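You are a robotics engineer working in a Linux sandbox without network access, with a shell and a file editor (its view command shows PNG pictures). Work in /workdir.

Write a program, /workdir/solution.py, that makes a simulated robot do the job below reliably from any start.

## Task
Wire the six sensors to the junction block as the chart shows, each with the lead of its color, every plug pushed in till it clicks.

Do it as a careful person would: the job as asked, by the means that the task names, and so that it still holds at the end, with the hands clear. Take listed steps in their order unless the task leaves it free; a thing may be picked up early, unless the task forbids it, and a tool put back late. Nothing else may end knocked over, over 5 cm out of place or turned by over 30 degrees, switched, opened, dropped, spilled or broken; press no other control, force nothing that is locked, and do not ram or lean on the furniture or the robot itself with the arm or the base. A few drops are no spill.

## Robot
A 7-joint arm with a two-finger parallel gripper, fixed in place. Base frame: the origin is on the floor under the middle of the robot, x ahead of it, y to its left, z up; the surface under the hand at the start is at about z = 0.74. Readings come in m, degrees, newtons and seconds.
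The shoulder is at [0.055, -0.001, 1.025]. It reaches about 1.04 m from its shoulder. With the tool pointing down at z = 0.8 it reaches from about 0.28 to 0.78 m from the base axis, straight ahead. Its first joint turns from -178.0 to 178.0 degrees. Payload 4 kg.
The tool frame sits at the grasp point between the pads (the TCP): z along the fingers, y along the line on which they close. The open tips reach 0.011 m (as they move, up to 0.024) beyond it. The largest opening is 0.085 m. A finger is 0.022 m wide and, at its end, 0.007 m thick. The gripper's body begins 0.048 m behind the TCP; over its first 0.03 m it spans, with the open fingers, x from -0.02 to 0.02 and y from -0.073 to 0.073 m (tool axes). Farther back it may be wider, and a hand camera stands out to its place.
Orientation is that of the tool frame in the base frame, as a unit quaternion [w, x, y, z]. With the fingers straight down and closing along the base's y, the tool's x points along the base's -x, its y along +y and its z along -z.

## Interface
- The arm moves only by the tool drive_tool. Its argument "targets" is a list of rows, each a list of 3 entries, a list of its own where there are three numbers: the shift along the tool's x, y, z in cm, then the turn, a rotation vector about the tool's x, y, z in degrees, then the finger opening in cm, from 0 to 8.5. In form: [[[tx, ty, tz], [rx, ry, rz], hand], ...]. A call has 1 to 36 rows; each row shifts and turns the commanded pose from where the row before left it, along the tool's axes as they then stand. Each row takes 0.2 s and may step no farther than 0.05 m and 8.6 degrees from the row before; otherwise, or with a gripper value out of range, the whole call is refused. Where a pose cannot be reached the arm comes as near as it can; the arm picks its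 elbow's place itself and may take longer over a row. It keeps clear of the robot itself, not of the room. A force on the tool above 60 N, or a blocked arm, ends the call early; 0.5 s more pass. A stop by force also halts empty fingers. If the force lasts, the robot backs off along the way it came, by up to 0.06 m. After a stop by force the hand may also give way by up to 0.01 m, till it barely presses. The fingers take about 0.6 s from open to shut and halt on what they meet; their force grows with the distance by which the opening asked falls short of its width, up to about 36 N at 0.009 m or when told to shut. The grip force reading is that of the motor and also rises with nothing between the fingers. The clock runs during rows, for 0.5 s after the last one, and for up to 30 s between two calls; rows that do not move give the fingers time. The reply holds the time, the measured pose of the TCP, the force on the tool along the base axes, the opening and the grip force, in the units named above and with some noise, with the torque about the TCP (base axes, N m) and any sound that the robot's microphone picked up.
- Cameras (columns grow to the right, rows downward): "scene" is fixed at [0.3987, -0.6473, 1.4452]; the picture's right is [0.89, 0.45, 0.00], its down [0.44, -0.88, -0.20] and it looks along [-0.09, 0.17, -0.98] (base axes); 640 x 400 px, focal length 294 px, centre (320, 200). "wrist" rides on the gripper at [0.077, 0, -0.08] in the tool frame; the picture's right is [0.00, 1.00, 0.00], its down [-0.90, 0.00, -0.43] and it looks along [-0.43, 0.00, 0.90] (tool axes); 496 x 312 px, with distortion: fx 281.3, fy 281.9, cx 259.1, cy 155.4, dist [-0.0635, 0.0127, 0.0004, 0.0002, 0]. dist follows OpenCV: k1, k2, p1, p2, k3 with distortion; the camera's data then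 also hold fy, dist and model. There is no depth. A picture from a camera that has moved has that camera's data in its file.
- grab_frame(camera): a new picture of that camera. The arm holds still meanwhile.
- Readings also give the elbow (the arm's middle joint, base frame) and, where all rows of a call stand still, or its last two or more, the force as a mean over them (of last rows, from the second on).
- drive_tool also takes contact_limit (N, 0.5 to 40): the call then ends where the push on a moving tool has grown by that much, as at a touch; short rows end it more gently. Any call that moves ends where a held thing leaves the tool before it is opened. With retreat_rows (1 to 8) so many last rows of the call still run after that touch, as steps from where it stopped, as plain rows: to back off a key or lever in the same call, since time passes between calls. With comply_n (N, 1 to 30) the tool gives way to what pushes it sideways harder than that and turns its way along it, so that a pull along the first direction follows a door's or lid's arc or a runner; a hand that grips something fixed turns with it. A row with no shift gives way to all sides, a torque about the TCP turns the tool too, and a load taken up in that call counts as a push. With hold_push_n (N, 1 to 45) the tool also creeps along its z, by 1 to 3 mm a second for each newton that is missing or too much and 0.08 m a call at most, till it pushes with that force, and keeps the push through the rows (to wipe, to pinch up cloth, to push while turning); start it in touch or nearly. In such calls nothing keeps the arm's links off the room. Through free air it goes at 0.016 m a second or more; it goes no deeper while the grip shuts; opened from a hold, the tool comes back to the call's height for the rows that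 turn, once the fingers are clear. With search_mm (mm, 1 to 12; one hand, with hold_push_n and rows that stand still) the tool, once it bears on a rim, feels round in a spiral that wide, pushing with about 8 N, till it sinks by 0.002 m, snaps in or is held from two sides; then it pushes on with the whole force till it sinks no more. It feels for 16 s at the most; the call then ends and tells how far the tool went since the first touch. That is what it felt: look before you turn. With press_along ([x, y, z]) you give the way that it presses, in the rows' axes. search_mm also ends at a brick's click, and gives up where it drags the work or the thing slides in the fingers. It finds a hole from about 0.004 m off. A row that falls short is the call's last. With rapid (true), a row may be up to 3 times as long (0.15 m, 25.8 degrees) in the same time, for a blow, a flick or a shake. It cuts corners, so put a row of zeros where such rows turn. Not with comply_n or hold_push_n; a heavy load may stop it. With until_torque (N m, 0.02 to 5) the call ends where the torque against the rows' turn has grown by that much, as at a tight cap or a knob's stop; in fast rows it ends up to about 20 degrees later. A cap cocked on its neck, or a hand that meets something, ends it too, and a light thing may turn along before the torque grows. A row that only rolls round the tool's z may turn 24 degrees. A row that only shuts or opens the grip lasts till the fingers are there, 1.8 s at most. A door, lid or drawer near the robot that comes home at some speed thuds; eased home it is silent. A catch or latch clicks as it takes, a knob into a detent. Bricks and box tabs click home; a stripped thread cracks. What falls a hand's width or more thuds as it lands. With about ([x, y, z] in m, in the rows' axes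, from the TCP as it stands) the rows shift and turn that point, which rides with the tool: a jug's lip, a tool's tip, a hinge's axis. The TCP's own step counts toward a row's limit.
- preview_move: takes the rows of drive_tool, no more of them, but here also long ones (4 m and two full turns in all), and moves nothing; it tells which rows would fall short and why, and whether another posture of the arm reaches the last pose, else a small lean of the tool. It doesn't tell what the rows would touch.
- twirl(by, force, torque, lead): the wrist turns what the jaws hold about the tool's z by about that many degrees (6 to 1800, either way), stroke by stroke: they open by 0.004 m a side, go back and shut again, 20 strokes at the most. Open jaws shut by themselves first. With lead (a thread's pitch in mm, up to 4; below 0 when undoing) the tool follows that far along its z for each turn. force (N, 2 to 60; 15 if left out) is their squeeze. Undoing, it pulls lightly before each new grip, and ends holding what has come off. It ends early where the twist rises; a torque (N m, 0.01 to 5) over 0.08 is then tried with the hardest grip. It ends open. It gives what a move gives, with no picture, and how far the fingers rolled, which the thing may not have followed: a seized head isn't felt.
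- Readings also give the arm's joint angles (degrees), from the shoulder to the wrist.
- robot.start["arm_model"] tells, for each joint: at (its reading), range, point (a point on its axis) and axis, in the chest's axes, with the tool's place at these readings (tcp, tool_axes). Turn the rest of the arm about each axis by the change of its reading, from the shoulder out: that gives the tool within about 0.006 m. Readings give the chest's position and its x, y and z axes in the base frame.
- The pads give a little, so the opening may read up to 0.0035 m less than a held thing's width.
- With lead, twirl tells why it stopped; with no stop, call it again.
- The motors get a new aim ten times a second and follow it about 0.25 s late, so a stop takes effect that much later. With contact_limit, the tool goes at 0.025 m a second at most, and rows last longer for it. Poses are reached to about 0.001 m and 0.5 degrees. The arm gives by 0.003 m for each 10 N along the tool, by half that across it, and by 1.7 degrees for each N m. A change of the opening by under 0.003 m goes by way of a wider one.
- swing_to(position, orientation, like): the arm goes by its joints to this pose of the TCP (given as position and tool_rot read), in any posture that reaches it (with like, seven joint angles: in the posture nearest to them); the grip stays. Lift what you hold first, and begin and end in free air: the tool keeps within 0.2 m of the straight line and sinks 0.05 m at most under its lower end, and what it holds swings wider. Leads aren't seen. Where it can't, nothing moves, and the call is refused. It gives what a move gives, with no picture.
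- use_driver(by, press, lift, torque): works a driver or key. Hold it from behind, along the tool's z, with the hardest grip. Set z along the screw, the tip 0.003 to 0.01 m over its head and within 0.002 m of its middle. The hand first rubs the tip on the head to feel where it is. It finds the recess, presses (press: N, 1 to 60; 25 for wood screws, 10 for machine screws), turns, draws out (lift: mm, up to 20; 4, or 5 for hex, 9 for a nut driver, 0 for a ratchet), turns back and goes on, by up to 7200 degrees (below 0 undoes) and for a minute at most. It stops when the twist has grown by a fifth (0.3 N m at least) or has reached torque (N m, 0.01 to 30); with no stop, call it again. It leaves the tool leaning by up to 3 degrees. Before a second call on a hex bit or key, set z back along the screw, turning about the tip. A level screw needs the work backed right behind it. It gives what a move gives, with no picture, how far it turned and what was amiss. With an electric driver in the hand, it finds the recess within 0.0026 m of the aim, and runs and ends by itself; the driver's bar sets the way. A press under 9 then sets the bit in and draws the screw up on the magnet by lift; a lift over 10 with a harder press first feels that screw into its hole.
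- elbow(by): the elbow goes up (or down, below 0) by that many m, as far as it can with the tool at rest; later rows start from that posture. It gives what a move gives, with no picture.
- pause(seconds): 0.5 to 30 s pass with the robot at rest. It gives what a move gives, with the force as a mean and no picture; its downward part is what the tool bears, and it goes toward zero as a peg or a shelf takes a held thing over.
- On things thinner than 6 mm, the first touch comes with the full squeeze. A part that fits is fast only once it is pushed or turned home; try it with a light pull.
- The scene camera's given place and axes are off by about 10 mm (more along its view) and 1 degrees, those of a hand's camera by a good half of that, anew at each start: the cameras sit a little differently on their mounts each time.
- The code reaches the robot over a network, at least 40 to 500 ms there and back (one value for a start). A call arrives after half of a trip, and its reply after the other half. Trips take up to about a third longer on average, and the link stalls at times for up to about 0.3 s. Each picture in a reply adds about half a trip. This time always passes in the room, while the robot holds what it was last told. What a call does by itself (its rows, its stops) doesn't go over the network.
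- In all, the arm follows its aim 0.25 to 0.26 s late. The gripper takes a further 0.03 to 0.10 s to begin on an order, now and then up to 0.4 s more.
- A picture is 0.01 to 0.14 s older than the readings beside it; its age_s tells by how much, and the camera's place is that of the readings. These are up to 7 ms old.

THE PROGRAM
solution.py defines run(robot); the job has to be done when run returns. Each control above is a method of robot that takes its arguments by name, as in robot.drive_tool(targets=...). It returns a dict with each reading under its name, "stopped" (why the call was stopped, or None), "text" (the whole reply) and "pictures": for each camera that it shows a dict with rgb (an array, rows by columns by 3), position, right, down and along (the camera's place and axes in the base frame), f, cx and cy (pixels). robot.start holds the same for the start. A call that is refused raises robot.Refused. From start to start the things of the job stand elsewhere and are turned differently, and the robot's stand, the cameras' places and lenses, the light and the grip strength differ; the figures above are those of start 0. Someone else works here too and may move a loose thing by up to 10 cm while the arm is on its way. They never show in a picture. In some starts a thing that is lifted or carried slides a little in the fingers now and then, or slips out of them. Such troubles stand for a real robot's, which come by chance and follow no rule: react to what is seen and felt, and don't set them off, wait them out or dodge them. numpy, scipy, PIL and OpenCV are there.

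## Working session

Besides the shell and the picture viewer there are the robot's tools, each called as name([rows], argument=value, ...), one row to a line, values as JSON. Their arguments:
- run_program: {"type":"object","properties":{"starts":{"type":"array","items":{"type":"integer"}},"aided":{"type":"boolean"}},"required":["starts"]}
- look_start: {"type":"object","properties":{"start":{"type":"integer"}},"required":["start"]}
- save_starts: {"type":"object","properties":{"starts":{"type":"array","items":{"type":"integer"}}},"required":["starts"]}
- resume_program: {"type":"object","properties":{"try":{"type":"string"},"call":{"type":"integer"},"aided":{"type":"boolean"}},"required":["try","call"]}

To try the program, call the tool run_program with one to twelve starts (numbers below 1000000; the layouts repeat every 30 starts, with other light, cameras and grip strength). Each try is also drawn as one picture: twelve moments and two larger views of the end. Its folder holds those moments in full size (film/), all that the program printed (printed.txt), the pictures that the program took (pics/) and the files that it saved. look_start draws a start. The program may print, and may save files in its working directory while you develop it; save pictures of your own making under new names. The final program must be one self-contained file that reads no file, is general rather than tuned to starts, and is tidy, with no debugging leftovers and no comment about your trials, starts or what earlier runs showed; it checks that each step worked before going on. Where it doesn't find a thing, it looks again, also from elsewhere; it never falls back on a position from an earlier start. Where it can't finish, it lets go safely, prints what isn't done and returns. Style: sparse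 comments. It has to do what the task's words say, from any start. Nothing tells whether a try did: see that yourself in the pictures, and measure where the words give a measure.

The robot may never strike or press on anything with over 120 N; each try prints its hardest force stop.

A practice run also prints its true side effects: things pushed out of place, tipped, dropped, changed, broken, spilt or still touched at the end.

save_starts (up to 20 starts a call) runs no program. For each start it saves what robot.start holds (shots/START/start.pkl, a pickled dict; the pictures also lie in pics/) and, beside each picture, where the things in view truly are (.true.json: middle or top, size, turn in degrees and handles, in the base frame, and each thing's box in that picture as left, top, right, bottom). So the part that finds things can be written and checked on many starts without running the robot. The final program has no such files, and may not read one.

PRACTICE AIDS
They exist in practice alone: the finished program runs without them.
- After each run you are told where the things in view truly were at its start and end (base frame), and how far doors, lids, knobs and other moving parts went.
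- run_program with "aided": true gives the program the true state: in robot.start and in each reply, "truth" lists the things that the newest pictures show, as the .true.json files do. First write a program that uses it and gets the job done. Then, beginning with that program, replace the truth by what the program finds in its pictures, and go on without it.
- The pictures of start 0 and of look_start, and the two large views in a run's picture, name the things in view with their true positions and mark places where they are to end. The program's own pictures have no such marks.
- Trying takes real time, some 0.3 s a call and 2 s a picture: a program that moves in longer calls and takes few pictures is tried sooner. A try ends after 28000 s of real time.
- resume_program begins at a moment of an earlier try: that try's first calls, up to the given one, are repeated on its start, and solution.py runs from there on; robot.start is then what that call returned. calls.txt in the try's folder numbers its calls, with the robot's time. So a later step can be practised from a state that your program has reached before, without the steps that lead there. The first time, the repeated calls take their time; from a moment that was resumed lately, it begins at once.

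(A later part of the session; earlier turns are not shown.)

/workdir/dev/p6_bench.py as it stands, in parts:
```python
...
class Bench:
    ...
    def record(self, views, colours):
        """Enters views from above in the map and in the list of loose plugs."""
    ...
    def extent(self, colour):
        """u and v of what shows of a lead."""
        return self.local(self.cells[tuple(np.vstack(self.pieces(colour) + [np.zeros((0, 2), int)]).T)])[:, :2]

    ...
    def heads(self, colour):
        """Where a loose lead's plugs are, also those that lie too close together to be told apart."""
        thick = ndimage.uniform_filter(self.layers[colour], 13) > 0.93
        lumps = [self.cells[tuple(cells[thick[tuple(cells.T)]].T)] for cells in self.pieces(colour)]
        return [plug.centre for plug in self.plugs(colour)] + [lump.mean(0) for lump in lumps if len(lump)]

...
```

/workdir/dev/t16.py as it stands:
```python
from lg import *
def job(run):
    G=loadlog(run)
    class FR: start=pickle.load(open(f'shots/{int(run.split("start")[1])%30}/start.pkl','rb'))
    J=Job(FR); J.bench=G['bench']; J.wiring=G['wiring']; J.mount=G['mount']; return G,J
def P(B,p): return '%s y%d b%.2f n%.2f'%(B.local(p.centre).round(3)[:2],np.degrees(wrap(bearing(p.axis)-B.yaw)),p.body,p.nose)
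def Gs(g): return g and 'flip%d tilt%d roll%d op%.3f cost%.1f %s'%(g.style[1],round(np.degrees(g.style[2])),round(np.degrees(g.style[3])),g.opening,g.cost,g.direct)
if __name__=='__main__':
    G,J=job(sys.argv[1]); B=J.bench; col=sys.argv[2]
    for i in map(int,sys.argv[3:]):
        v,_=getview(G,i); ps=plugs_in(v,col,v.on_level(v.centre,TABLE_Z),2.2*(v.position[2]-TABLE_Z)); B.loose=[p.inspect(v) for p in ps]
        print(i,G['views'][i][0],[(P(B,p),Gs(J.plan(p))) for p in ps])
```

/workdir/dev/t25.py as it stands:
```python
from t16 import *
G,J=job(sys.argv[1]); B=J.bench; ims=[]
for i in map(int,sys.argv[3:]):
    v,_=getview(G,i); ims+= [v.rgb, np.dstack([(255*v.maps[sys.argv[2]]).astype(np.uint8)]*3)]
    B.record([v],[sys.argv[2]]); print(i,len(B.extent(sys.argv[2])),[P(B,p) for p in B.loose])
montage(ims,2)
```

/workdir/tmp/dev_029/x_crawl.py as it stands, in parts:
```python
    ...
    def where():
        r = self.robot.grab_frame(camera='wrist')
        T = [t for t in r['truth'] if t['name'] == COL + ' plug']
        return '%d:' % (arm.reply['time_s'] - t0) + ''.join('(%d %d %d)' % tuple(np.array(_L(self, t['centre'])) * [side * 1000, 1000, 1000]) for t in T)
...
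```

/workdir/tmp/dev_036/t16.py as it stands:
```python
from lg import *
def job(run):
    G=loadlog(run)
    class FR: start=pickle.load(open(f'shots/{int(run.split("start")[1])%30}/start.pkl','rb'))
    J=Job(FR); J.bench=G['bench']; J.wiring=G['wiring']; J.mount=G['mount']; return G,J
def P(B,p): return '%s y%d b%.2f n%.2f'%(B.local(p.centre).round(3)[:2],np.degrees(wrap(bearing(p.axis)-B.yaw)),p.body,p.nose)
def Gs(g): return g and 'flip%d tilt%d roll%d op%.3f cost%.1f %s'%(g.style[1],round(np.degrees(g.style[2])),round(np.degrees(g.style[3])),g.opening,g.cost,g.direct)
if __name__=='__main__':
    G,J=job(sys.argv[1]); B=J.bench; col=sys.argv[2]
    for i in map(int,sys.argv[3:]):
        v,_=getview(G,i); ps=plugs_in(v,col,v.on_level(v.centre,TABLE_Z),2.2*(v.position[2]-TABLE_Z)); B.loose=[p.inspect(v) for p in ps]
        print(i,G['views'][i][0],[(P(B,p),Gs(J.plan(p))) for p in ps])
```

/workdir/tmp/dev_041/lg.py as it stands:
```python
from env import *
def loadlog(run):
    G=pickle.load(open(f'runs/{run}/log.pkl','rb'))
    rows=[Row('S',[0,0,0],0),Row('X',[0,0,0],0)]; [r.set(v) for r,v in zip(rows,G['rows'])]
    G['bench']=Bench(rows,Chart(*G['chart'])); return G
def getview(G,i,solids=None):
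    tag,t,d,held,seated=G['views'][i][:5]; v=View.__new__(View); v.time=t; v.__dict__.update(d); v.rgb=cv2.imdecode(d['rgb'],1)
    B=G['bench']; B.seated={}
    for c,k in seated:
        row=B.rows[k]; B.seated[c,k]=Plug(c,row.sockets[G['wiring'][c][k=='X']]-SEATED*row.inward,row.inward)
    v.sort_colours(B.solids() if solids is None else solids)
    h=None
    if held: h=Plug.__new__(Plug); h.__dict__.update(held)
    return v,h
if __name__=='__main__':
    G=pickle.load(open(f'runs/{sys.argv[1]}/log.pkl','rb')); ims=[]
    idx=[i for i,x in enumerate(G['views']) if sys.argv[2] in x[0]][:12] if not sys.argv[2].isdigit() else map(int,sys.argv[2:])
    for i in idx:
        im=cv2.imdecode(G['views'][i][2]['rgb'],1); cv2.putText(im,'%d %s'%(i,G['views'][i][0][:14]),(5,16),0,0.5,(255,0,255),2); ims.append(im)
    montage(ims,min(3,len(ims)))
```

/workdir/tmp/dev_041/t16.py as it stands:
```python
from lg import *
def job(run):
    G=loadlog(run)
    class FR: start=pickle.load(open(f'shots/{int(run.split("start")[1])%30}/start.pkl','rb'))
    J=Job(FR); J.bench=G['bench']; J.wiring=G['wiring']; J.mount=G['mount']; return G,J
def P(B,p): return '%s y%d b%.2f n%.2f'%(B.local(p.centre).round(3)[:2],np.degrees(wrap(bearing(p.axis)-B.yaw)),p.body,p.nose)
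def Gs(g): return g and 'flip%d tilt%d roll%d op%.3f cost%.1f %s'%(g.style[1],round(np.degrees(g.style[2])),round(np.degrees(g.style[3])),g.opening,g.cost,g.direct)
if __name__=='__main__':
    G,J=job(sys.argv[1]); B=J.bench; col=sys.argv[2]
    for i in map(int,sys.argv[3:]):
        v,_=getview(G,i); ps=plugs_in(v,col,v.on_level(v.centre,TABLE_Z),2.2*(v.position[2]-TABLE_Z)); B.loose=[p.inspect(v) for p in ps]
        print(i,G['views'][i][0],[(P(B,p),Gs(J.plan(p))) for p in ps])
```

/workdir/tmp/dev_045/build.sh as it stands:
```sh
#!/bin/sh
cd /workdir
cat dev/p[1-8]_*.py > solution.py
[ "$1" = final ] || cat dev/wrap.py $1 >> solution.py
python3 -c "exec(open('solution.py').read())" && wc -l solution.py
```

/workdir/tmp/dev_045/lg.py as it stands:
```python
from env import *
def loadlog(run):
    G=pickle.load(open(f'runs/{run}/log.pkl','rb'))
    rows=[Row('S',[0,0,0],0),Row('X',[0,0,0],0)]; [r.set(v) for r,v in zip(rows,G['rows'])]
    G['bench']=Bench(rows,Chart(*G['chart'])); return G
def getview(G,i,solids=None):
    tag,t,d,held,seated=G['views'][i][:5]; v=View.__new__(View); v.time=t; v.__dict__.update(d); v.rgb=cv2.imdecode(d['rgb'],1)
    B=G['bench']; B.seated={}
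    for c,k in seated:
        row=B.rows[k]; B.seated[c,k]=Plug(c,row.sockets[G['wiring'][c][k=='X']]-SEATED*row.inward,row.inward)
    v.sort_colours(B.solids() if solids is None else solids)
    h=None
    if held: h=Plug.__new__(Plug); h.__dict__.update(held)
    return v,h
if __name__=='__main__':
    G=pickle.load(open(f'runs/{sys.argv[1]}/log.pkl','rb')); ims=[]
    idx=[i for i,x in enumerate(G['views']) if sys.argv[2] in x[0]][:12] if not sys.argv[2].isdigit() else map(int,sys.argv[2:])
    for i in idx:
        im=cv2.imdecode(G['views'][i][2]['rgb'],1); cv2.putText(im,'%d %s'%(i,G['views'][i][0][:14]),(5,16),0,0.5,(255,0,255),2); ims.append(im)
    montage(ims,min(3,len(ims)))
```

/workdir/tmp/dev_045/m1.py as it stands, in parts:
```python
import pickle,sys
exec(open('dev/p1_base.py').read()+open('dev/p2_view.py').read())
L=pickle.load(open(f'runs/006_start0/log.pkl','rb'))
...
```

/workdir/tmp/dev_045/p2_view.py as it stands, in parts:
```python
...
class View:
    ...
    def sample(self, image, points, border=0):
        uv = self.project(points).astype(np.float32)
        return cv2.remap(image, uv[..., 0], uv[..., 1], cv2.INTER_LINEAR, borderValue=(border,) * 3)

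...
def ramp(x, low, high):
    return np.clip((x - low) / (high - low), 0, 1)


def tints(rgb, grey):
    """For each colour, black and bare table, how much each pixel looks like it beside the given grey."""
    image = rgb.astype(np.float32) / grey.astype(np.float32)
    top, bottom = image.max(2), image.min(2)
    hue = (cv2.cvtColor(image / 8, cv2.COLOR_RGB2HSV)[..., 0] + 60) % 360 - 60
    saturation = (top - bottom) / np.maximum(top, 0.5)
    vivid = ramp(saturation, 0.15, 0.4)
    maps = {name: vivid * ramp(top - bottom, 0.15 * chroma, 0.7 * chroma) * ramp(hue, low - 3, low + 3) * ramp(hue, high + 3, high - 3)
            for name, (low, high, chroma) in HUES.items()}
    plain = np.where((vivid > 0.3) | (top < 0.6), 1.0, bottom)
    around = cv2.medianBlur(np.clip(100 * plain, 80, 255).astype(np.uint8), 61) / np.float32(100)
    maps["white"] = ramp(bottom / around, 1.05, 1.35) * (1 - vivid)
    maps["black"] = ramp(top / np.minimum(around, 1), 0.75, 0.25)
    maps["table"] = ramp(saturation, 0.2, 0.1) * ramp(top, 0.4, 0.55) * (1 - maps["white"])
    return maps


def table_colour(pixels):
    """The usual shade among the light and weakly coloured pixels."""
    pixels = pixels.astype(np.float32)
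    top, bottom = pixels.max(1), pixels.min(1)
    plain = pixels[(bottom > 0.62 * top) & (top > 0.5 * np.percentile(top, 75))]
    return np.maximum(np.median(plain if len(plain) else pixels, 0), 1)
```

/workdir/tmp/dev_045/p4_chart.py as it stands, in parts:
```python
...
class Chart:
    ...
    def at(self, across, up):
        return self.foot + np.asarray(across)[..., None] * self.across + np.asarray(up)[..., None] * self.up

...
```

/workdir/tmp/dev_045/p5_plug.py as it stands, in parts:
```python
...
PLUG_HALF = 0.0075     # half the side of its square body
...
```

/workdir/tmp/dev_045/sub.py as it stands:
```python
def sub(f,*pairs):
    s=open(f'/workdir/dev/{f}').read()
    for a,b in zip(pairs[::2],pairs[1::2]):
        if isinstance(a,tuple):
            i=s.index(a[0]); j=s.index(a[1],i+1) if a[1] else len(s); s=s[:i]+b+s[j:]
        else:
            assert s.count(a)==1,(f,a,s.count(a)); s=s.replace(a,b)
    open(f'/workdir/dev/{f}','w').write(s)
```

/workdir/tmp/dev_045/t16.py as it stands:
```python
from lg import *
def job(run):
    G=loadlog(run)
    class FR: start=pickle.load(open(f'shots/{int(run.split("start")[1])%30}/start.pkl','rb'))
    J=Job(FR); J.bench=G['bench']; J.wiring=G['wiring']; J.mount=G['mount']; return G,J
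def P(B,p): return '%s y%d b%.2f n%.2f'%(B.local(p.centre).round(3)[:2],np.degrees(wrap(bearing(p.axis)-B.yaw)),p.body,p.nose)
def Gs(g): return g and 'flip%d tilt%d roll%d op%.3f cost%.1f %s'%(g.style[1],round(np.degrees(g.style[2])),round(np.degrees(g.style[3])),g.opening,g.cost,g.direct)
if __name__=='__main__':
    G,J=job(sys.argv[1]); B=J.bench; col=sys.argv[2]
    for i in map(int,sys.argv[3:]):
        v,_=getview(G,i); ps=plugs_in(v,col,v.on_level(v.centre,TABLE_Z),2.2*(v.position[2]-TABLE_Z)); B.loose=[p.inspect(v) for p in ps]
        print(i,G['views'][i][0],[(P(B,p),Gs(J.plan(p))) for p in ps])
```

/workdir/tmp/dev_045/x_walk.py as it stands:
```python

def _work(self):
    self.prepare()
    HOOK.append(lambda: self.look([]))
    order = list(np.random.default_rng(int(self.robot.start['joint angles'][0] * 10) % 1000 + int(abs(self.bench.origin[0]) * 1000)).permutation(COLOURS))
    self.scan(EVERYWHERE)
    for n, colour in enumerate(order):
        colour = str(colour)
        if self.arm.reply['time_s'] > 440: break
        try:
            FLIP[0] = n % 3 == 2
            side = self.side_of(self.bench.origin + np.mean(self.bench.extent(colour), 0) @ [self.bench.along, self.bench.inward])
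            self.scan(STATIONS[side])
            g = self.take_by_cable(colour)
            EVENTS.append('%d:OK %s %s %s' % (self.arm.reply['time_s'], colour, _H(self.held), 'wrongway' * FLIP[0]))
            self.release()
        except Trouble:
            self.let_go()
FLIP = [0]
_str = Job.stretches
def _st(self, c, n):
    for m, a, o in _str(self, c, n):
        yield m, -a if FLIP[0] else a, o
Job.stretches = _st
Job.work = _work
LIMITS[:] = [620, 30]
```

```bash
cd /workdir; cat > dev/t27.py <<'EOF'
from t16 import *
for run in sys.argv[1:]:
    G,J=job(run); B=J.bench
    idx=[i for i,x in enumerate(G['views']) if x[0].startswith('scan')][:5]
    B.record([getview(G,i)[0] for i in idx],['white']); print(run,len(B.extent('white')),len(B.heads('white')),[P(B,p) for p in B.loose],flush=True)
EOF
R="047_start243 046_start243 040_start207 036_start159 046_start247 041_start237 047_start244 041_start223 040_start184"; python3 dev/t27.py $R > tmp/o1.txt; cd dev; python3 - <<'EOF'
from sub import sub
sub('p2_view.py',
'''    plain = np.where((vivid > 0.3) | (top < 0.6), 1.0, bottom)
''','''    light = np.where(rgb > 250, top[..., None], image).min(2)   # a clipped channel is brighter than it reads
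    plain = np.where((vivid > 0.3) | (top < 0.6), 1.0, light)
''',
'''ramp(bottom / around, 1.05, 1.35) * (1 - vivid)''', '''ramp(light / around, 1.05, np.clip(250 / grey.min() / around, 1.14, 1.35)) * (1 - vivid)''')
EOF
cd ..; python3 dev/t27.py $R > tmp/o2.txt; paste -d'\n' tmp/o1.txt tmp/o2.txt; python3 dev/t25.py 047_start243 white 13 14 18
```

```text
047_start243 400 0 []
047_start243 1955 0 ['[0.424 0.123] y-20 b0.69 n0.63', '[0.466 0.108] y-19 b0.68 n0.66']
046_start243 351 0 []
046_start243 1964 2 ['[0.424 0.123] y-19 b0.71 n0.63', '[0.466 0.108] y-19 b0.72 n0.66']
040_start207 1648 2 ['[0.416 0.079] y17 b0.85 n0.79', '[0.459 0.094] y18 b0.82 n0.81']
040_start207 1674 2 ['[0.416 0.079] y17 b0.85 n0.79', '[0.459 0.094] y18 b0.84 n0.80']
036_start159 1904 2 ['[0.428 0.03 ] y13 b0.88 n0.76', '[0.472 0.04 ] y13 b0.85 n0.75']
036_start159 1949 2 ['[0.428 0.03 ] y13 b0.88 n0.76', '[0.472 0.04 ] y13 b0.85 n0.75']
046_start247 2145 3 ['[0.422 0.17 ] y1 b0.88 n0.68', '[0.467 0.172] y2 b0.90 n0.64']
046_start247 2145 3 ['[0.422 0.17 ] y1 b0.88 n0.68', '[0.467 0.172] y2 b0.90 n0.64']
041_start237 1538 2 ['[0.416 0.079] y18 b0.86 n0.76', '[0.458 0.094] y18 b0.84 n0.78']
041_start237 1546 2 ['[0.416 0.079] y18 b0.86 n0.76', '[0.458 0.094] y18 b0.84 n0.78']
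047_start244 1712 2 ['[0.39 0.21] y-34 b0.85 n0.77', '[0.353 0.236] y-34 b0.90 n0.82']
047_start244 1725 2 ['[0.39  0.211] y-34 b0.86 n0.75', '[0.353 0.236] y-34 b0.90 n0.82']
041_start223 2076 2 ['[0.403 0.09 ] y-6 b0.88 n0.74', '[0.447 0.086] y-5 b0.89 n0.78']
041_start223 2076 2 ['[0.403 0.09 ] y-6 b0.88 n0.74', '[0.447 0.086] y-5 b0.89 n0.78']
040_start184 1803 3 ['[0.392 0.211] y-34 b0.90 n0.59', '[0.354 0.237] y-34 b0.95 n0.63']
040_start184 1803 3 ['[0.392 0.211] y-34 b0.90 n0.59', '[0.354 0.237] y-34 b0.95 n0.63']
13 1522 []
14 1817 ['[0.424 0.123] y-20 b0.69 n0.63', '[0.466 0.108] y-19 b0.68 n0.66']
18 1865 ['[0.423 0.124] y-20 b0.67 n0.63', '[0.466 0.108] y-19 b0.66 n0.66']
```

View /workdir/tmp/a.png

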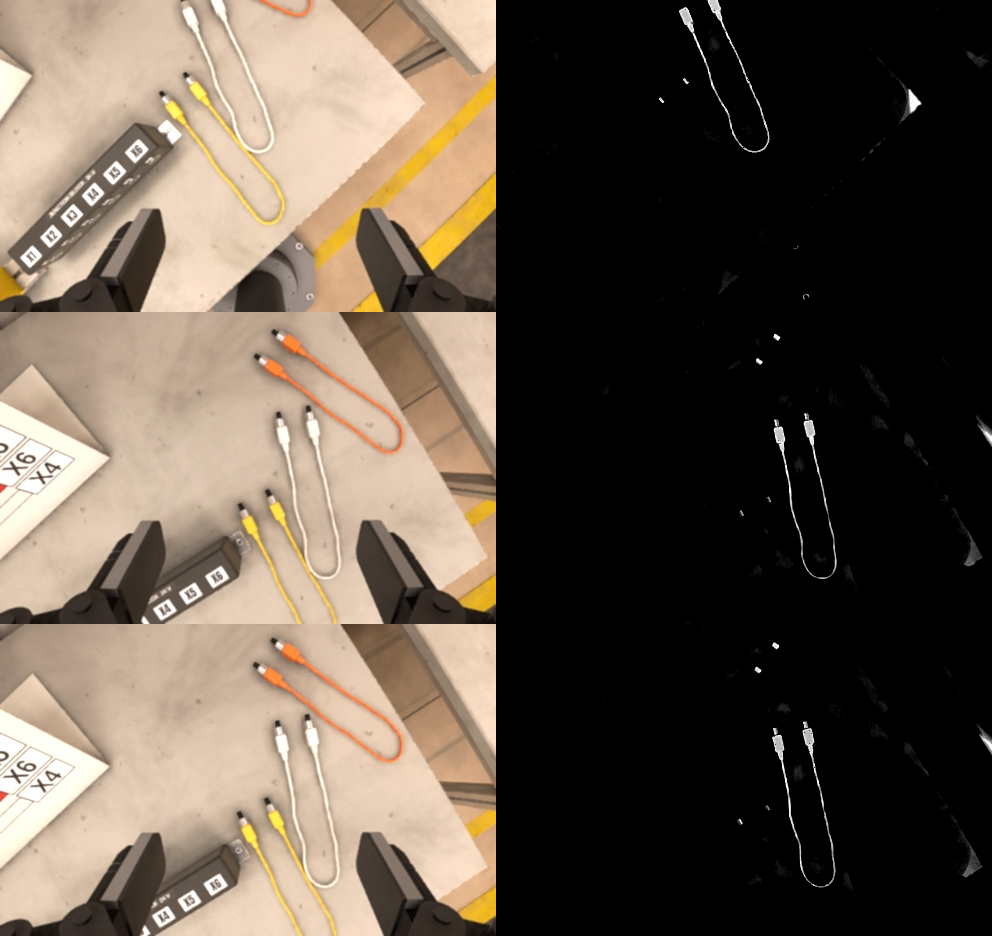

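```bash
cd /workdir; cat > dev/t28.py <<'EOF'
from t16 import *
for run in sys.argv[1:]:
    G,J=job(run); B=J.bench
    idx=[i for i,x in enumerate(G['views']) if x[0].startswith('scan')][:5]
    v=getview(G,idx[-1])[0]; B.record([v],['white'])
    for p in B.loose[:1]:
        pts=p.at([[(s,t,PLUG_HALF) for s in (-.006,0,.006) for t in (-.003,0,.003)]]); ring=p.at([[(s,t,-PLUG_HALF) for s in (-.006,0,.006) for t in (-.018,.018)]])
        a,b=v.sample(v.rgb,pts).mean((0,1)),np.median(v.sample(v.rgb,ring),(0,1))
        print(run,a.round(),b.round(),(a/b).round(2),table_colour(v.rgb[v.clear['table']>0]))
EOF
python3 dev/t28.py 047_start243 046_start243 040_start207 036_start159 046_start247 041_start237 047_start244 041_start223 040_start184
```

```text
047_start243 [254. 255. 248.] [192. 168. 148.] [1.32 1.51 1.68] [210. 186. 163.]
046_start243 [254. 255. 247.] [193. 171. 150.] [1.32 1.49 1.64] [210. 187. 164.]
040_start207 [249. 254. 254.] [166. 171. 155.] [1.5  1.49 1.64] [188. 194. 177.]
036_start159 [254. 255. 254.] [163. 164. 152.] [1.56 1.56 1.67] [185. 185. 172.]
046_start247 [254. 250. 223.] [158. 147. 128.] [1.6  1.7  1.75] [177. 164. 141.]
041_start237 [249. 241. 234.] [162. 156. 146.] [1.53 1.54 1.6 ] [176. 168. 157.]
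047_start244 [255. 254. 243.] [160. 150. 133.] [1.59 1.7  1.83] [194. 180. 160.]
041_start223 [254. 231. 203.] [154. 132. 110.] [1.66 1.74 1.84] [182. 157. 130.]
040_start184 [180. 169. 155.] [100.  91.  81.] [1.8  1.85 1.91] [122. 113. 100.]
```

```bash
cd /workdir/dev; python3 - <<'EOF'
from sub import sub
sub('p2_view.py',
'''    top, bottom = image.max(2), image.min(2)
    hue''','''    top = image.max(2)
    bottom = np.where(rgb > 250, top[..., None], image).min(2)   # a clipped channel is brighter than it reads
    hue''',
'''    light = np.where(rgb > 250, top[..., None], image).min(2)   # a clipped channel is brighter than it reads
    plain = np.where((vivid > 0.3) | (top < 0.6), 1.0, light)
''','''    plain = np.where((vivid > 0.3) | (top < 0.6), 1.0, bottom)
''', "ramp(light / around", "ramp(bottom / around")
EOF
cd ..; R="047_start243 046_start243 040_start207 036_start159 046_start247 041_start237"; python3 dev/t27.py $R; cat dev/p4_chart.py | sed -n 45,95p; dev/build.sh dev/x_walk.py
```

```text
047_start243 1955 2 ['[0.424 0.123] y-20 b0.79 n0.63', '[0.466 0.108] y-19 b0.79 n0.66']
046_start243 1964 2 ['[0.424 0.123] y-19 b0.80 n0.63', '[0.466 0.108] y-19 b0.82 n0.66']
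040_start207 1674 2 ['[0.416 0.079] y17 b0.85 n0.79', '[0.459 0.094] y18 b0.84 n0.80']
036_start159 1949 2 ['[0.428 0.03 ] y13 b0.88 n0.76', '[0.472 0.04 ] y13 b0.85 n0.75']
046_start247 2146 3 ['[0.422 0.17 ] y1 b0.88 n0.68', '[0.467 0.172] y2 b0.90 n0.64']
041_start237 1546 2 ['[0.416 0.079] y18 b0.86 n0.76', '[0.458 0.094] y18 b0.84 n0.78']
            best = (values.max(), Chart(middle + shifts[values.argmax()], angle))

    def moved(by):
        return Chart(best[1].foot[:2] + by[:2], best[1].yaw + by[2])

    by, score = climb(lambda by: scores(soft, moved(by), np.zeros(3))[0], (0.004, 0.004, 0.02))
    return moved(by) if score > 0.55 else None


def figure_patterns():
    """The figures 1 to 6, as strokes on a grid of 0.66 mm."""
    def arc(x, y, rx, ry, start, end):
        return cv2.ellipse2Poly((x, y), (rx, ry), 0, start, end, 15).tolist()

    strokes = (
        [[(5, 11), (13, 5), (13, 33)], [(4, 33), (21, 33)]],
        [arc(12, 12, 7, 7, 190, 390) + [(5, 30), (4, 33), (21, 33)]],
        [arc(12, 12, 7, 7, 200, 450), arc(12, 26, 8, 7, -90, 165)],
        [[(17, 34), (17, 5), (3, 27), (22, 27)]],
        [[(20, 5), (6, 5), (5, 19)], arc(12, 24, 8, 9, -135, 155)],
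        [arc(12, 24, 8, 9, 0, 360), [(4, 24)] + arc(13, 17, 9, 12, 180, 320)],
    )
    patterns = np.zeros((6, 39, 25), np.float32)
    for pattern, lines in zip(patterns, strokes):
        cv2.polylines(pattern, [np.array(line, np.int32) for line in lines], False, 1, 4)
    return [cv2.GaussianBlur(pattern, (0, 0), 1.8) for pattern in patterns]


def assign(scores):
    """The best pairing of lines with six choices, or None where it is unclear."""
    lines, choices = linear_sum_assignment(-scores)
    own = scores[lines, choices]
    swaps = own[:, None] + own[None] - scores[:, choices] - scores[:, choices].T
    return choices if own.min() > 0.45 and (swaps + np.eye(6)).min() > 0.1 else None


def read_chart(view, chart):
    """For each colour its sensor and its input, counted from 0, or None."""
    def patch(image, across, up, size):
        return view.sample(image, grid(chart.at(across, up), chart.across, -chart.up, size, 0.00066))

    shades = np.array([[patch(view.maps[name], 0.08, up, (0.04, 0.01)).mean() for name in HUES] for up in CHART_LINES])
    colours = assign(np.column_stack([shades, 1 - shades.sum(1)]))
    ink, patterns = -view.rgb.astype(np.float32).mean(2), figure_patterns()
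    numbers = [assign(np.array([[cv2.matchTemplate(patch(ink, across, up, (0.025, 0.034)), pattern, cv2.TM_CCOEFF_NORMED).max()
                                 for pattern in patterns] for up in CHART_LINES])) for across in (-0.137, 0.157)]
    if any(column is None for column in (colours, *numbers)):
        return None
    return {COLOURS[c]: (int(s), int(x)) for c, s, x in zip(colours, *numbers)}
2014 solution.py
```

run_program(starts=[240,242,243,244,247,251,253,254])

```text
start 240: the program ran to its end; ended at 410 s after 134 calls; force stops 0; side effects: none; picture: runs/048_start240/film.png
truly, at the start (base frame, m): yellow lead middle [0.111, -0.444, 0.743]; yellow plug middle [0.2, -0.544, 0.747], turned -148.0 degrees; yellow plug middle [0.162, -0.568, 0.747], turned -148.0 degrees; green lead middle [0.76, 0.114, 0.743]; green plug middle [0.882, 0.057, 0.747], turned -125.0 degrees; green plug middle [0.856, 0.02, 0.747], turned -125.0 degrees; orange lead middle [0.079, -0.726, 0.743]; orange plug middle [0.196, -0.791, 0.747], turned -128.0 degrees; orange plug middle [0.168, -0.826, 0.747], turned -128.0 degrees; blue lead middle [0.661, -0.066, 0.743]; blue plug middle [0.747, -0.162, 0.747], turned -138.0 degrees; blue plug middle [0.714, -0.192, 0.747], turned -138.0 degrees; red lead middle [0.714, 0.06, 0.743]; red plug middle [0.83, -0.008, 0.747], turned -130.0 degrees; red plug middle [0.801, -0.043, 0.747], turned -130.0 degrees; white lead middle [0.109, -0.542, 0.743]
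truly, at the end (base frame, m): yellow lead middle [0.111, -0.444, 0.743]; yellow plug middle [0.2, -0.544, 0.747], turned -148.0 degrees; yellow plug middle [0.162, -0.568, 0.747], turned -148.0 degrees; green lead middle [0.427, -0.032, 0.744]; green plug middle [0.544, -0.091, 0.747], turned -130.0 degrees; green plug middle [0.515, 0.016, 0.749], turned -22.0 degrees; orange lead middle [-0.086, -0.544, 0.766]; orange plug middle [-0.025, -0.632, 0.753], turned -180.0 degrees; orange plug middle [0.012, -0.6, 0.751], turned 106.0 degrees; blue lead middle [0.669, -0.067, 0.743]; blue plug middle [0.747, -0.162, 0.747], turned -138.0 degrees; blue plug middle [0.745, -0.182, 0.747], turned -133.0 degrees; red lead middle [0.969, -0.217, 0.743]; red plug middle [1.091, -0.281, 0.747], turned -129.0 degrees; white lead middle [0.109, -0.542, 0.743]; white plug middle [0.191, -0.652, 0.747], turned -162.0 degrees
Not wired: the yellow, green, orange, blue, red, white lead
cpu 36 views 28  406.9  ['102:drag orange', '172:lower', '241:lower', '241:take_anew:no plug came into the fingers', '254:drag green', '327:lower', '395:lower', '395:take_anew:no plug came into the fingers']

start 242: the program ran to its end; ended at 334 s after 125 calls; force stops 0; side effects: none; picture: runs/048_start242/film.png
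truly, at the start (base frame, m): yellow lead middle [0.484, -0.331, 0.785]; yellow plug middle [0.582, -0.364, 0.747], turned -104.0 degrees; yellow plug middle [0.571, -0.408, 0.748], turned -104.0 degrees; green lead middle [0.414, 0.453, 0.743]; green plug middle [0.548, 0.457, 0.747], turned -98.0 degrees; green plug middle [0.542, 0.412, 0.747], turned -98.0 degrees; orange lead middle [0.384, -0.585, 0.743]; orange plug middle [0.515, -0.612, 0.747], turned -111.0 degrees; orange plug middle [0.499, -0.654, 0.747], turned -111.0 degrees; blue lead middle [0.59, 0.225, 0.743]; blue plug middle [0.724, 0.211, 0.747], turned -106.0 degrees; blue plug middle [0.712, 0.167, 0.747], turned -106.0 degrees; red lead middle [0.616, 0.361, 0.743]; red plug middle [0.75, 0.333, 0.747], turned -124.0 degrees; red plug middle [0.725, 0.296, 0.747], turned -124.0 degrees; white lead middle [0.457, -0.5, 0.743]
truly, at the end (base frame, m): yellow lead middle [0.484, -0.331, 0.785]; yellow plug middle [0.582, -0.364, 0.747], turned -104.0 degrees; yellow plug middle [0.571, -0.408, 0.748], turned -104.0 degrees; green lead middle [0.414, 0.453, 0.743]; green plug middle [0.548, 0.457, 0.747], turned -98.0 degrees; green plug middle [0.542, 0.412, 0.747], turned -98.0 degrees; orange lead middle [0.348, -0.394, 0.746]; orange plug middle [0.399, -0.518, 0.752], turned -177.0 degrees; orange plug middle [0.453, -0.309, 0.747], turned -43.0 degrees; blue lead middle [0.524, 0.234, 0.755]; blue plug middle [0.659, 0.201, 0.749], turned -123.0 degrees; blue plug middle [0.52, 0.358, 0.747], turned 13.0 degrees; red lead middle [0.617, 0.361, 0.743]; red plug middle [0.75, 0.333, 0.747], turned -124.0 degrees; red plug middle [0.726, 0.296, 0.747], turned -125.0 degrees; white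 lead middle [0.457, -0.525, 0.743]
Not wired: the yellow, green, orange, blue, red, white lead
cpu 40 views 30  330.1  ['148:drag orange', '221:lower', '232:OK orange c[5.5, -0.4, 19.4] pitch4.6 yaw-0.2', '242:drag blue', '310:lower', '318:OK blue c[-3.1, 0.2, 17.8] pitch-0.0 yaw0.5']

start 243: the program ran to its end; ended at 373 s after 150 calls; force stops 0; side effects: none; picture: runs/048_start243/film.png
truly, at the start (base frame, m): yellow lead middle [0.045, -0.501, 0.743]; yellow plug middle [0.146, -0.589, 0.747], turned -141.0 degrees; yellow plug middle [0.111, -0.617, 0.747], turned -141.0 degrees; green lead middle [0.781, 0.07, 0.74]; green plug middle [0.84, -0.05, 0.747], turned -163.0 degrees; green plug middle [0.797, -0.063, 0.747], turned -163.0 degrees; orange lead middle [0.032, -0.787, 0.743]; orange plug middle [0.162, -0.818, 0.747], turned -113.0 degrees; orange plug middle [0.144, -0.86, 0.747], turned -113.0 degrees; blue lead middle [0.582, -0.115, 0.743]; blue plug middle [0.675, -0.211, 0.747], turned -146.0 degrees; blue plug middle [0.638, -0.237, 0.747], turned -146.0 degrees; red lead middle [0.656, -0.006, 0.743]; red plug middle [0.75, -0.101, 0.747], turned -145.0 degrees; red plug middle [0.713, -0.127, 0.747], turned -145.0 degrees; white lead middle [0.05, -0.617, 0.743]
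truly, at the end (base frame, m): yellow lead middle [0.045, -0.501, 0.743]; yellow plug middle [0.146, -0.589, 0.747], turned -141.0 degrees; yellow plug middle [0.111, -0.617, 0.747], turned -141.0 degrees; green lead middle [0.781, 0.07, 0.74]; green plug middle [0.84, -0.05, 0.747], turned -163.0 degrees; green plug middle [0.797, -0.063, 0.747], turned -163.0 degrees; orange lead middle [-0.086, -0.716, 0.681]; orange plug middle [0.061, -0.735, 0.748], turned 171.0 degrees; blue lead middle [0.603, -0.113, 0.754]; blue plug middle [0.707, -0.198, 0.747], turned -144.0 degrees; blue plug middle [0.6, 0.027, 0.747], turned 16.0 degrees; red lead middle [0.66, -0.003, 0.743]; red plug middle [0.75, -0.101, 0.747], turned -145.0 degrees; red plug middle [0.713, -0.127, 0.747], turned -145.0 degrees; white lead middle [0.026, -0.61, 0.745]; white plug middle [0.161, -0.723, 0.748], turned -158.0 degrees
Not wired: the yellow, green, orange, blue, red, white lead
cpu 44 views 32  370.2  ['110:drag white', '174:lower', '182:OK white c[5.2, 0.5, 21.5] pitch10.1 yaw0.0', '191:drag blue', '257:lower', '267:OK blue c[-1.6, -0.2, 18.1] pitch-0.1 yaw-0.1', '276:drag orange', '358:lower', '358:take_anew:no plug came into the fingers']

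start 244: the program ran to its end; ended at 353 s after 119 calls; force stops 0; side effects: none; picture: runs/048_start244/film.png
truly, at the start (base frame, m): yellow lead middle [0.099, -0.56, 0.744]; yellow plug middle [0.221, -0.59, 0.747], turned -150.0 degrees; yellow plug middle [0.182, -0.612, 0.747], turned -150.0 degrees; green lead middle [0.743, -0.093, 0.745]; green plug middle [0.83, -0.194, 0.747], turned -151.0 degrees; green plug middle [0.79, -0.216, 0.747], turned -151.0 degrees; orange lead middle [0.094, -0.744, 0.743]; orange plug middle [0.192, -0.835, 0.747], turned -143.0 degrees; orange plug middle [0.156, -0.862, 0.747], turned -143.0 degrees; blue lead middle [0.609, -0.203, 0.743]; blue plug middle [0.664, -0.316, 0.747], turned -149.0 degrees; blue plug middle [0.625, -0.339, 0.747], turned -149.0 degrees; red lead middle [0.73, 0.011, 0.743]; red plug middle [0.78, -0.113, 0.747], turned -167.0 degrees; red plug middle [0.736, -0.123, 0.747], turned -167.0 degrees; white lead middle [0.206, -0.637, 0.745]
truly, at the end (base frame, m): yellow lead middle [0.121, -0.633, 0.744]; yellow plug middle [0.208, -0.725, 0.747], turned 176.0 degrees; yellow plug middle [0.188, -0.712, 0.747], turned -165.0 degrees; green lead middle [0.616, -0.09, 0.747]; green plug middle [0.719, -0.145, 0.747], turned 65.0 degrees; green plug middle [0.68, -0.21, 0.748], turned 33.0 degrees; orange lead middle [0.097, -0.744, 0.743]; orange plug middle [0.196, -0.837, 0.747], turned -145.0 degrees; orange plug middle [0.156, -0.862, 0.747], turned -143.0 degrees; blue lead middle [0.609, -0.203, 0.743]; blue plug middle [0.664, -0.316, 0.747], turned -149.0 degrees; blue plug middle [0.625, -0.339, 0.747], turned -149.0 degrees; red lead middle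 [0.75, -0.013, 0.743]; red plug middle [0.765, -0.154, 0.747], turned -178.0 degrees; red plug middle [0.745, -0.133, 0.747], turned -162.0 degrees; white lead middle [0.056, -0.587, 0.748]
Not wired: the yellow, green, orange, blue, red, white lead
cpu 43 views 27  348.4  ['162:drag white', '236:lower', '245:OK white c[-0.1, 0.0, 21.9] pitch8.8 yaw-0.2', '257:drag green', '332:lower', '332:take_anew:no plug came into the fingers']

start 247: the program ran to its end; ended at 383 s after 122 calls; force stops 0; side effects: none; picture: runs/048_start247/film.png
truly, at the start (base frame, m): yellow lead middle [0.53, -0.368, 0.743]; yellow plug middle [0.663, -0.34, 0.747], turned -93.0 degrees; yellow plug middle [0.661, -0.385, 0.747], turned -93.0 degrees; green lead middle [0.379, 0.429, 0.745]; green plug middle [0.494, 0.5, 0.747], turned -68.0 degrees; green plug middle [0.509, 0.457, 0.749], turned -67.0 degrees; orange lead middle [0.618, -0.541, 0.743]; orange plug middle [0.75, -0.515, 0.747], turned -114.0 degrees; orange plug middle [0.732, -0.556, 0.747], turned -114.0 degrees; blue lead middle [0.555, 0.291, 0.743]; blue plug middle [0.687, 0.269, 0.747], turned -109.0 degrees; blue plug middle [0.672, 0.226, 0.747], turned -109.0 degrees; red lead middle [0.472, 0.42, 0.743]; red plug middle [0.608, 0.431, 0.747], turned -93.0 degrees; red plug middle [0.599, 0.387, 0.747], turned -90.0 degrees; white lead middle [0.519, -0.5, 0.743]
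truly, at the end (base frame, m): yellow lead middle [0.545, -0.469, 0.745]; yellow plug middle [0.717, -0.466, 0.747], turned 63.0 degrees; green lead middle [0.379, 0.429, 0.745]; green plug middle [0.494, 0.5, 0.747], turned -68.0 degrees; green plug middle [0.509, 0.456, 0.749], turned -67.0 degrees; orange lead middle [0.71, -0.584, 0.743]; blue lead middle [0.657, 0.277, 0.743]; blue plug middle [0.797, 0.282, 0.747], turned -105.0 degrees; blue plug middle [0.755, 0.168, 0.748], turned -126.0 degrees; red lead middle [0.476, 0.424, 0.743]; red plug middle [0.608, 0.431, 0.747], turned -93.0 degrees; red plug middle [0.606, 0.388, 0.747], turned -97.0 degrees; white lead middle [0.386, 0.291, 0.747]; white plug middle [0.49, 0.312, 0.749], turned -107.0 degrees; white plug middle [0.356, 0.362, 0.748], turned 56.0 degrees
Not wired: the yellow, green, orange, blue, red, white lead
cpu 36 views 27  379.7  ['114:drag yellow', '185:lower', '192:OK yellow c[2.3, 0.4, 20.8] pitch11.8 yaw0.3', '202:drag white', '296:lower', '367:lower', '367:take_anew:no plug came into the fingers']

start 251: the program ran to its end; ended at 331 s after 116 calls; force stops 0; side effects: cw red lead a on the floor; cw red lead b on the floor; picture: runs/048_start251/film.png
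truly, at the start (base frame, m): yellow lead middle [0.112, -0.577, 0.744]; yellow plug middle [0.24, -0.568, 0.747], turned -134.0 degrees; yellow plug middle [0.208, -0.6, 0.747], turned -134.0 degrees; green lead middle [0.793, -0.104, 0.743]; green plug middle [0.842, -0.229, 0.747], turned -168.0 degrees; green plug middle [0.798, -0.238, 0.747], turned -167.0 degrees; orange lead middle [0.068, -0.774, 0.743]; orange plug middle [0.191, -0.827, 0.747], turned -123.0 degrees; orange plug middle [0.167, -0.865, 0.747], turned -123.0 degrees; blue lead middle [0.593, -0.111, 0.743]; blue plug middle [0.712, -0.174, 0.747], turned -128.0 degrees; blue plug middle [0.684, -0.21, 0.747], turned -128.0 degrees; red lead middle [0.701, 0.005, 0.743]; red plug middle [0.781, -0.103, 0.748], turned -153.0 degrees; red plug middle [0.74, -0.123, 0.747], turned -153.0 degrees; white lead middle [0.149, -0.718, 0.743]
truly, at the end (base frame, m): yellow lead middle [0.125, -0.612, 0.743]; yellow plug middle [0.232, -0.679, 0.747], turned -176.0 degrees; yellow plug middle [0.199, -0.688, 0.748], turned -156.0 degrees; green lead middle [0.797, -0.112, 0.743]; green plug middle [0.842, -0.229, 0.747], turned -168.0 degrees; green plug middle [0.83, -0.247, 0.747], turned -164.0 degrees; orange lead middle [0.038, -0.642, 0.749]; orange plug middle [-0.103, -0.704, 0.747], turned 108.0 degrees; orange plug middle [0.097, -0.72, 0.75], turned 127.0 degrees; blue lead middle [0.672, -0.19, 0.743]; blue plug middle [0.793, -0.206, 0.747], turned -120.0 degrees; blue plug middle [0.8, -0.257, 0.747], turned -113.0 degrees; white lead middle [0.152, -0.722, 0.743]; white plug middle [0.287, -0.738, 0.747], turned -106.0 degrees; white plug middle [0.271, -0.778, 0.747], turned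 -107.0 degrees
Not wired: the yellow, green, orange, blue, red, white lead
cpu 40 views 27  327.1  ['125:drag red', '200:lower', '213:OK red c[2.0, -0.0, 19.1] pitch0.3 yaw0.0', '225:drag orange', '310:lower', '314:work_along:the lead got away']

start 253: the program ran to its end; ended at 350 s after 121 calls; force stops 0; side effects: none; picture: runs/048_start253/film.png
truly, at the start (base frame, m): yellow lead middle [0.088, -0.545, 0.743]; yellow plug middle [0.195, -0.628, 0.747], turned -140.0 degrees; yellow plug middle [0.161, -0.656, 0.747], turned -140.0 degrees; green lead middle [0.718, -0.109, 0.744]; green plug middle [0.851, -0.128, 0.747], turned -104.0 degrees; green plug middle [0.838, -0.167, 0.747], turned -112.0 degrees; orange lead middle [0.104, -0.749, 0.743]; orange plug middle [0.211, -0.817, 0.747], turned -172.0 degrees; orange plug middle [0.166, -0.824, 0.747], turned -172.0 degrees; blue lead middle [0.57, -0.129, 0.752]; blue plug middle [0.623, -0.243, 0.747], turned -154.0 degrees; blue plug middle [0.583, -0.263, 0.747], turned -154.0 degrees; red lead middle [0.661, -0.135, 0.744]; red plug middle [0.773, -0.205, 0.748], turned -132.0 degrees; red plug middle [0.752, -0.234, 0.747], turned -128.0 degrees; white lead middle [0.017, -0.601, 0.743]
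truly, at the end (base frame, m): yellow lead middle [0.089, -0.536, 0.771]; yellow plug middle [-0.038, -0.46, 0.747], turned 57.0 degrees; yellow plug middle [0.151, -0.661, 0.751], turned -141.0 degrees; green lead middle [0.718, -0.109, 0.744]; green plug middle [0.851, -0.128, 0.747], turned -104.0 degrees; green plug middle [0.838, -0.167, 0.747], turned -112.0 degrees; orange lead middle [-0.043, -0.617, 0.746]; orange plug middle [-0.099, -0.736, 0.747], turned 100.0 degrees; orange plug middle [-0.076, -0.7, 0.747], turned 147.0 degrees; blue lead middle [0.57, -0.129, 0.752]; blue plug middle [0.623, -0.243, 0.747], turned -154.0 degrees; blue plug middle [0.583, -0.263, 0.747], turned -154.0 degrees; red lead middle [0.661, -0.135, 0.744]; red plug middle [0.773, -0.205, 0.748], turned -132.0 degrees; red plug middle [0.752, -0.234, 0.747], turned -128.0 degrees; white lead middle [0.238, -0.891, 0.743]
Not wired: the yellow, green, orange, blue, red, white lead
cpu 39 views 27  346.6  ['113:drag yellow', '179:lower', '183:OK yellow c[1.9, 0.1, 23.3] pitch11.4 yaw-0.1', '194:drag orange', '265:lower', '335:lower', '335:take_anew:no plug came into the fingers']

start 254: the program ran to its end; ended at 339 s after 124 calls; force stops 0; side effects: none; picture: runs/048_start254/film.png
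truly, at the start (base frame, m): yellow lead middle [0.317, -0.56, 0.743]; yellow plug middle [0.386, -0.677, 0.747], turned -171.0 degrees; yellow plug middle [0.342, -0.683, 0.747], turned -171.0 degrees; green lead middle [0.728, -0.082, 0.746]; green plug middle [0.866, -0.081, 0.747], turned -99.0 degrees; green plug middle [0.851, -0.127, 0.748], turned -95.0 degrees; orange lead middle [0.124, -0.693, 0.743]; orange plug middle [0.232, -0.772, 0.747], turned -136.0 degrees; orange plug middle [0.2, -0.803, 0.747], turned -136.0 degrees; blue lead middle [0.645, -0.136, 0.743]; blue plug middle [0.756, -0.214, 0.747], turned -132.0 degrees; blue plug middle [0.728, -0.237, 0.747], turned -134.0 degrees; red lead middle [0.713, -0.068, 0.743]; red plug middle [0.816, -0.152, 0.748], turned -139.0 degrees; red plug middle [0.784, -0.182, 0.747], turned -137.0 degrees; white lead middle [0.083, -0.615, 0.744]
truly, at the end (base frame, m): yellow lead middle [0.027, -0.618, 0.745]; yellow plug middle [0.12, -0.747, 0.751], turned 179.0 degrees; yellow plug middle [0.047, -0.696, 0.747], turned -130.0 degrees; green lead middle [0.728, -0.082, 0.746]; green plug middle [0.866, -0.081, 0.747], turned -99.0 degrees; green plug middle [0.851, -0.127, 0.748], turned -95.0 degrees; orange lead middle [0.379, -0.803, 0.743]; blue lead middle [0.645, -0.136, 0.743]; blue plug middle [0.756, -0.214, 0.747], turned -132.0 degrees; blue plug middle [0.728, -0.237, 0.747], turned -134.0 degrees; red lead middle [0.713, -0.068, 0.743]; red plug middle [0.816, -0.152, 0.748], turned -139.0 degrees; red plug middle [0.784, -0.182, 0.747], turned -137.0 degrees; white lead middle [0.193, -0.711, 0.743]; white plug middle [0.299, -0.647, 0.748], turned -97.0 degrees; white plug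 middle [0.339, -0.715, 0.748], turned -77.0 degrees
Not wired: the yellow, green, orange, blue, red, white lead
cpu 39 views 29  335.2  ['121:drag white', '187:lower', '196:OK white c[2.2, 0.6, 22.2] pitch9.2 yaw0.5', '209:drag yellow', '283:lower', '301:refit_held:the plug does not sit well in the fingers', '323:lower']
```

```bash
cd /workdir; ls; ls dev; wc -l dev/p*.py; cat dev/build.sh
```

```text
dev
mont.py
pics
runs
shots
solution.py
start0
tmp
build.sh
e1.py
e2.py
e3.py
e4.py
e5.py
e6.py
e7.py
e8.py
e9.py
env.py
landings.py
layouts.py
lg.py
lg2.py
lib0.py
m1.py
m2.py
m3.py
m4.py
m5.py
mkfast.py
mont.py
moves.py
p1_base.py
p2_view.py
p3_rail.py
p4_chart.py
p5_plug.py
p6_bench.py
p7_hand.py
p8_job.py
show.py
show.sh
sub.py
t1.py
t10.py
t11.py
t12.py
t13.py
t14.py
t15.py
t16.py
t17.py
t18.py
t19.py
t2.py
t20.py
t21.py
t22.py
t23.py
t24.py
t25.py
t26.py
t27.py
t28.py
t3.py
t4.py
t5.py
t6.py
t7.py
t8.py
t9.py
top.py
tops.py
toy
wrap.py
x_crawl.py
x_fast.py
x_foot.py
x_hop.py
x_land.py
x_lay.py
x_model.py
x_neck.py
x_short.py
x_switch.py
x_unplug.py
x_walk.py
x_watch.py
  295 dev/p1_base.py
  164 dev/p2_view.py
  162 dev/p3_rail.py
   93 dev/p4_chart.py
  174 dev/p5_plug.py
  149 dev/p6_bench.py
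  269 dev/p7_hand.py
  577 dev/p8_job.py
 1883 total
#!/bin/sh
cd /workdir
cat dev/p[1-8]_*.py > solution.py
[ "$1" = final ] || cat dev/wrap.py $1 >> solution.py
python3 -c "exec(open('solution.py').read())" && wc -l solution.py
```

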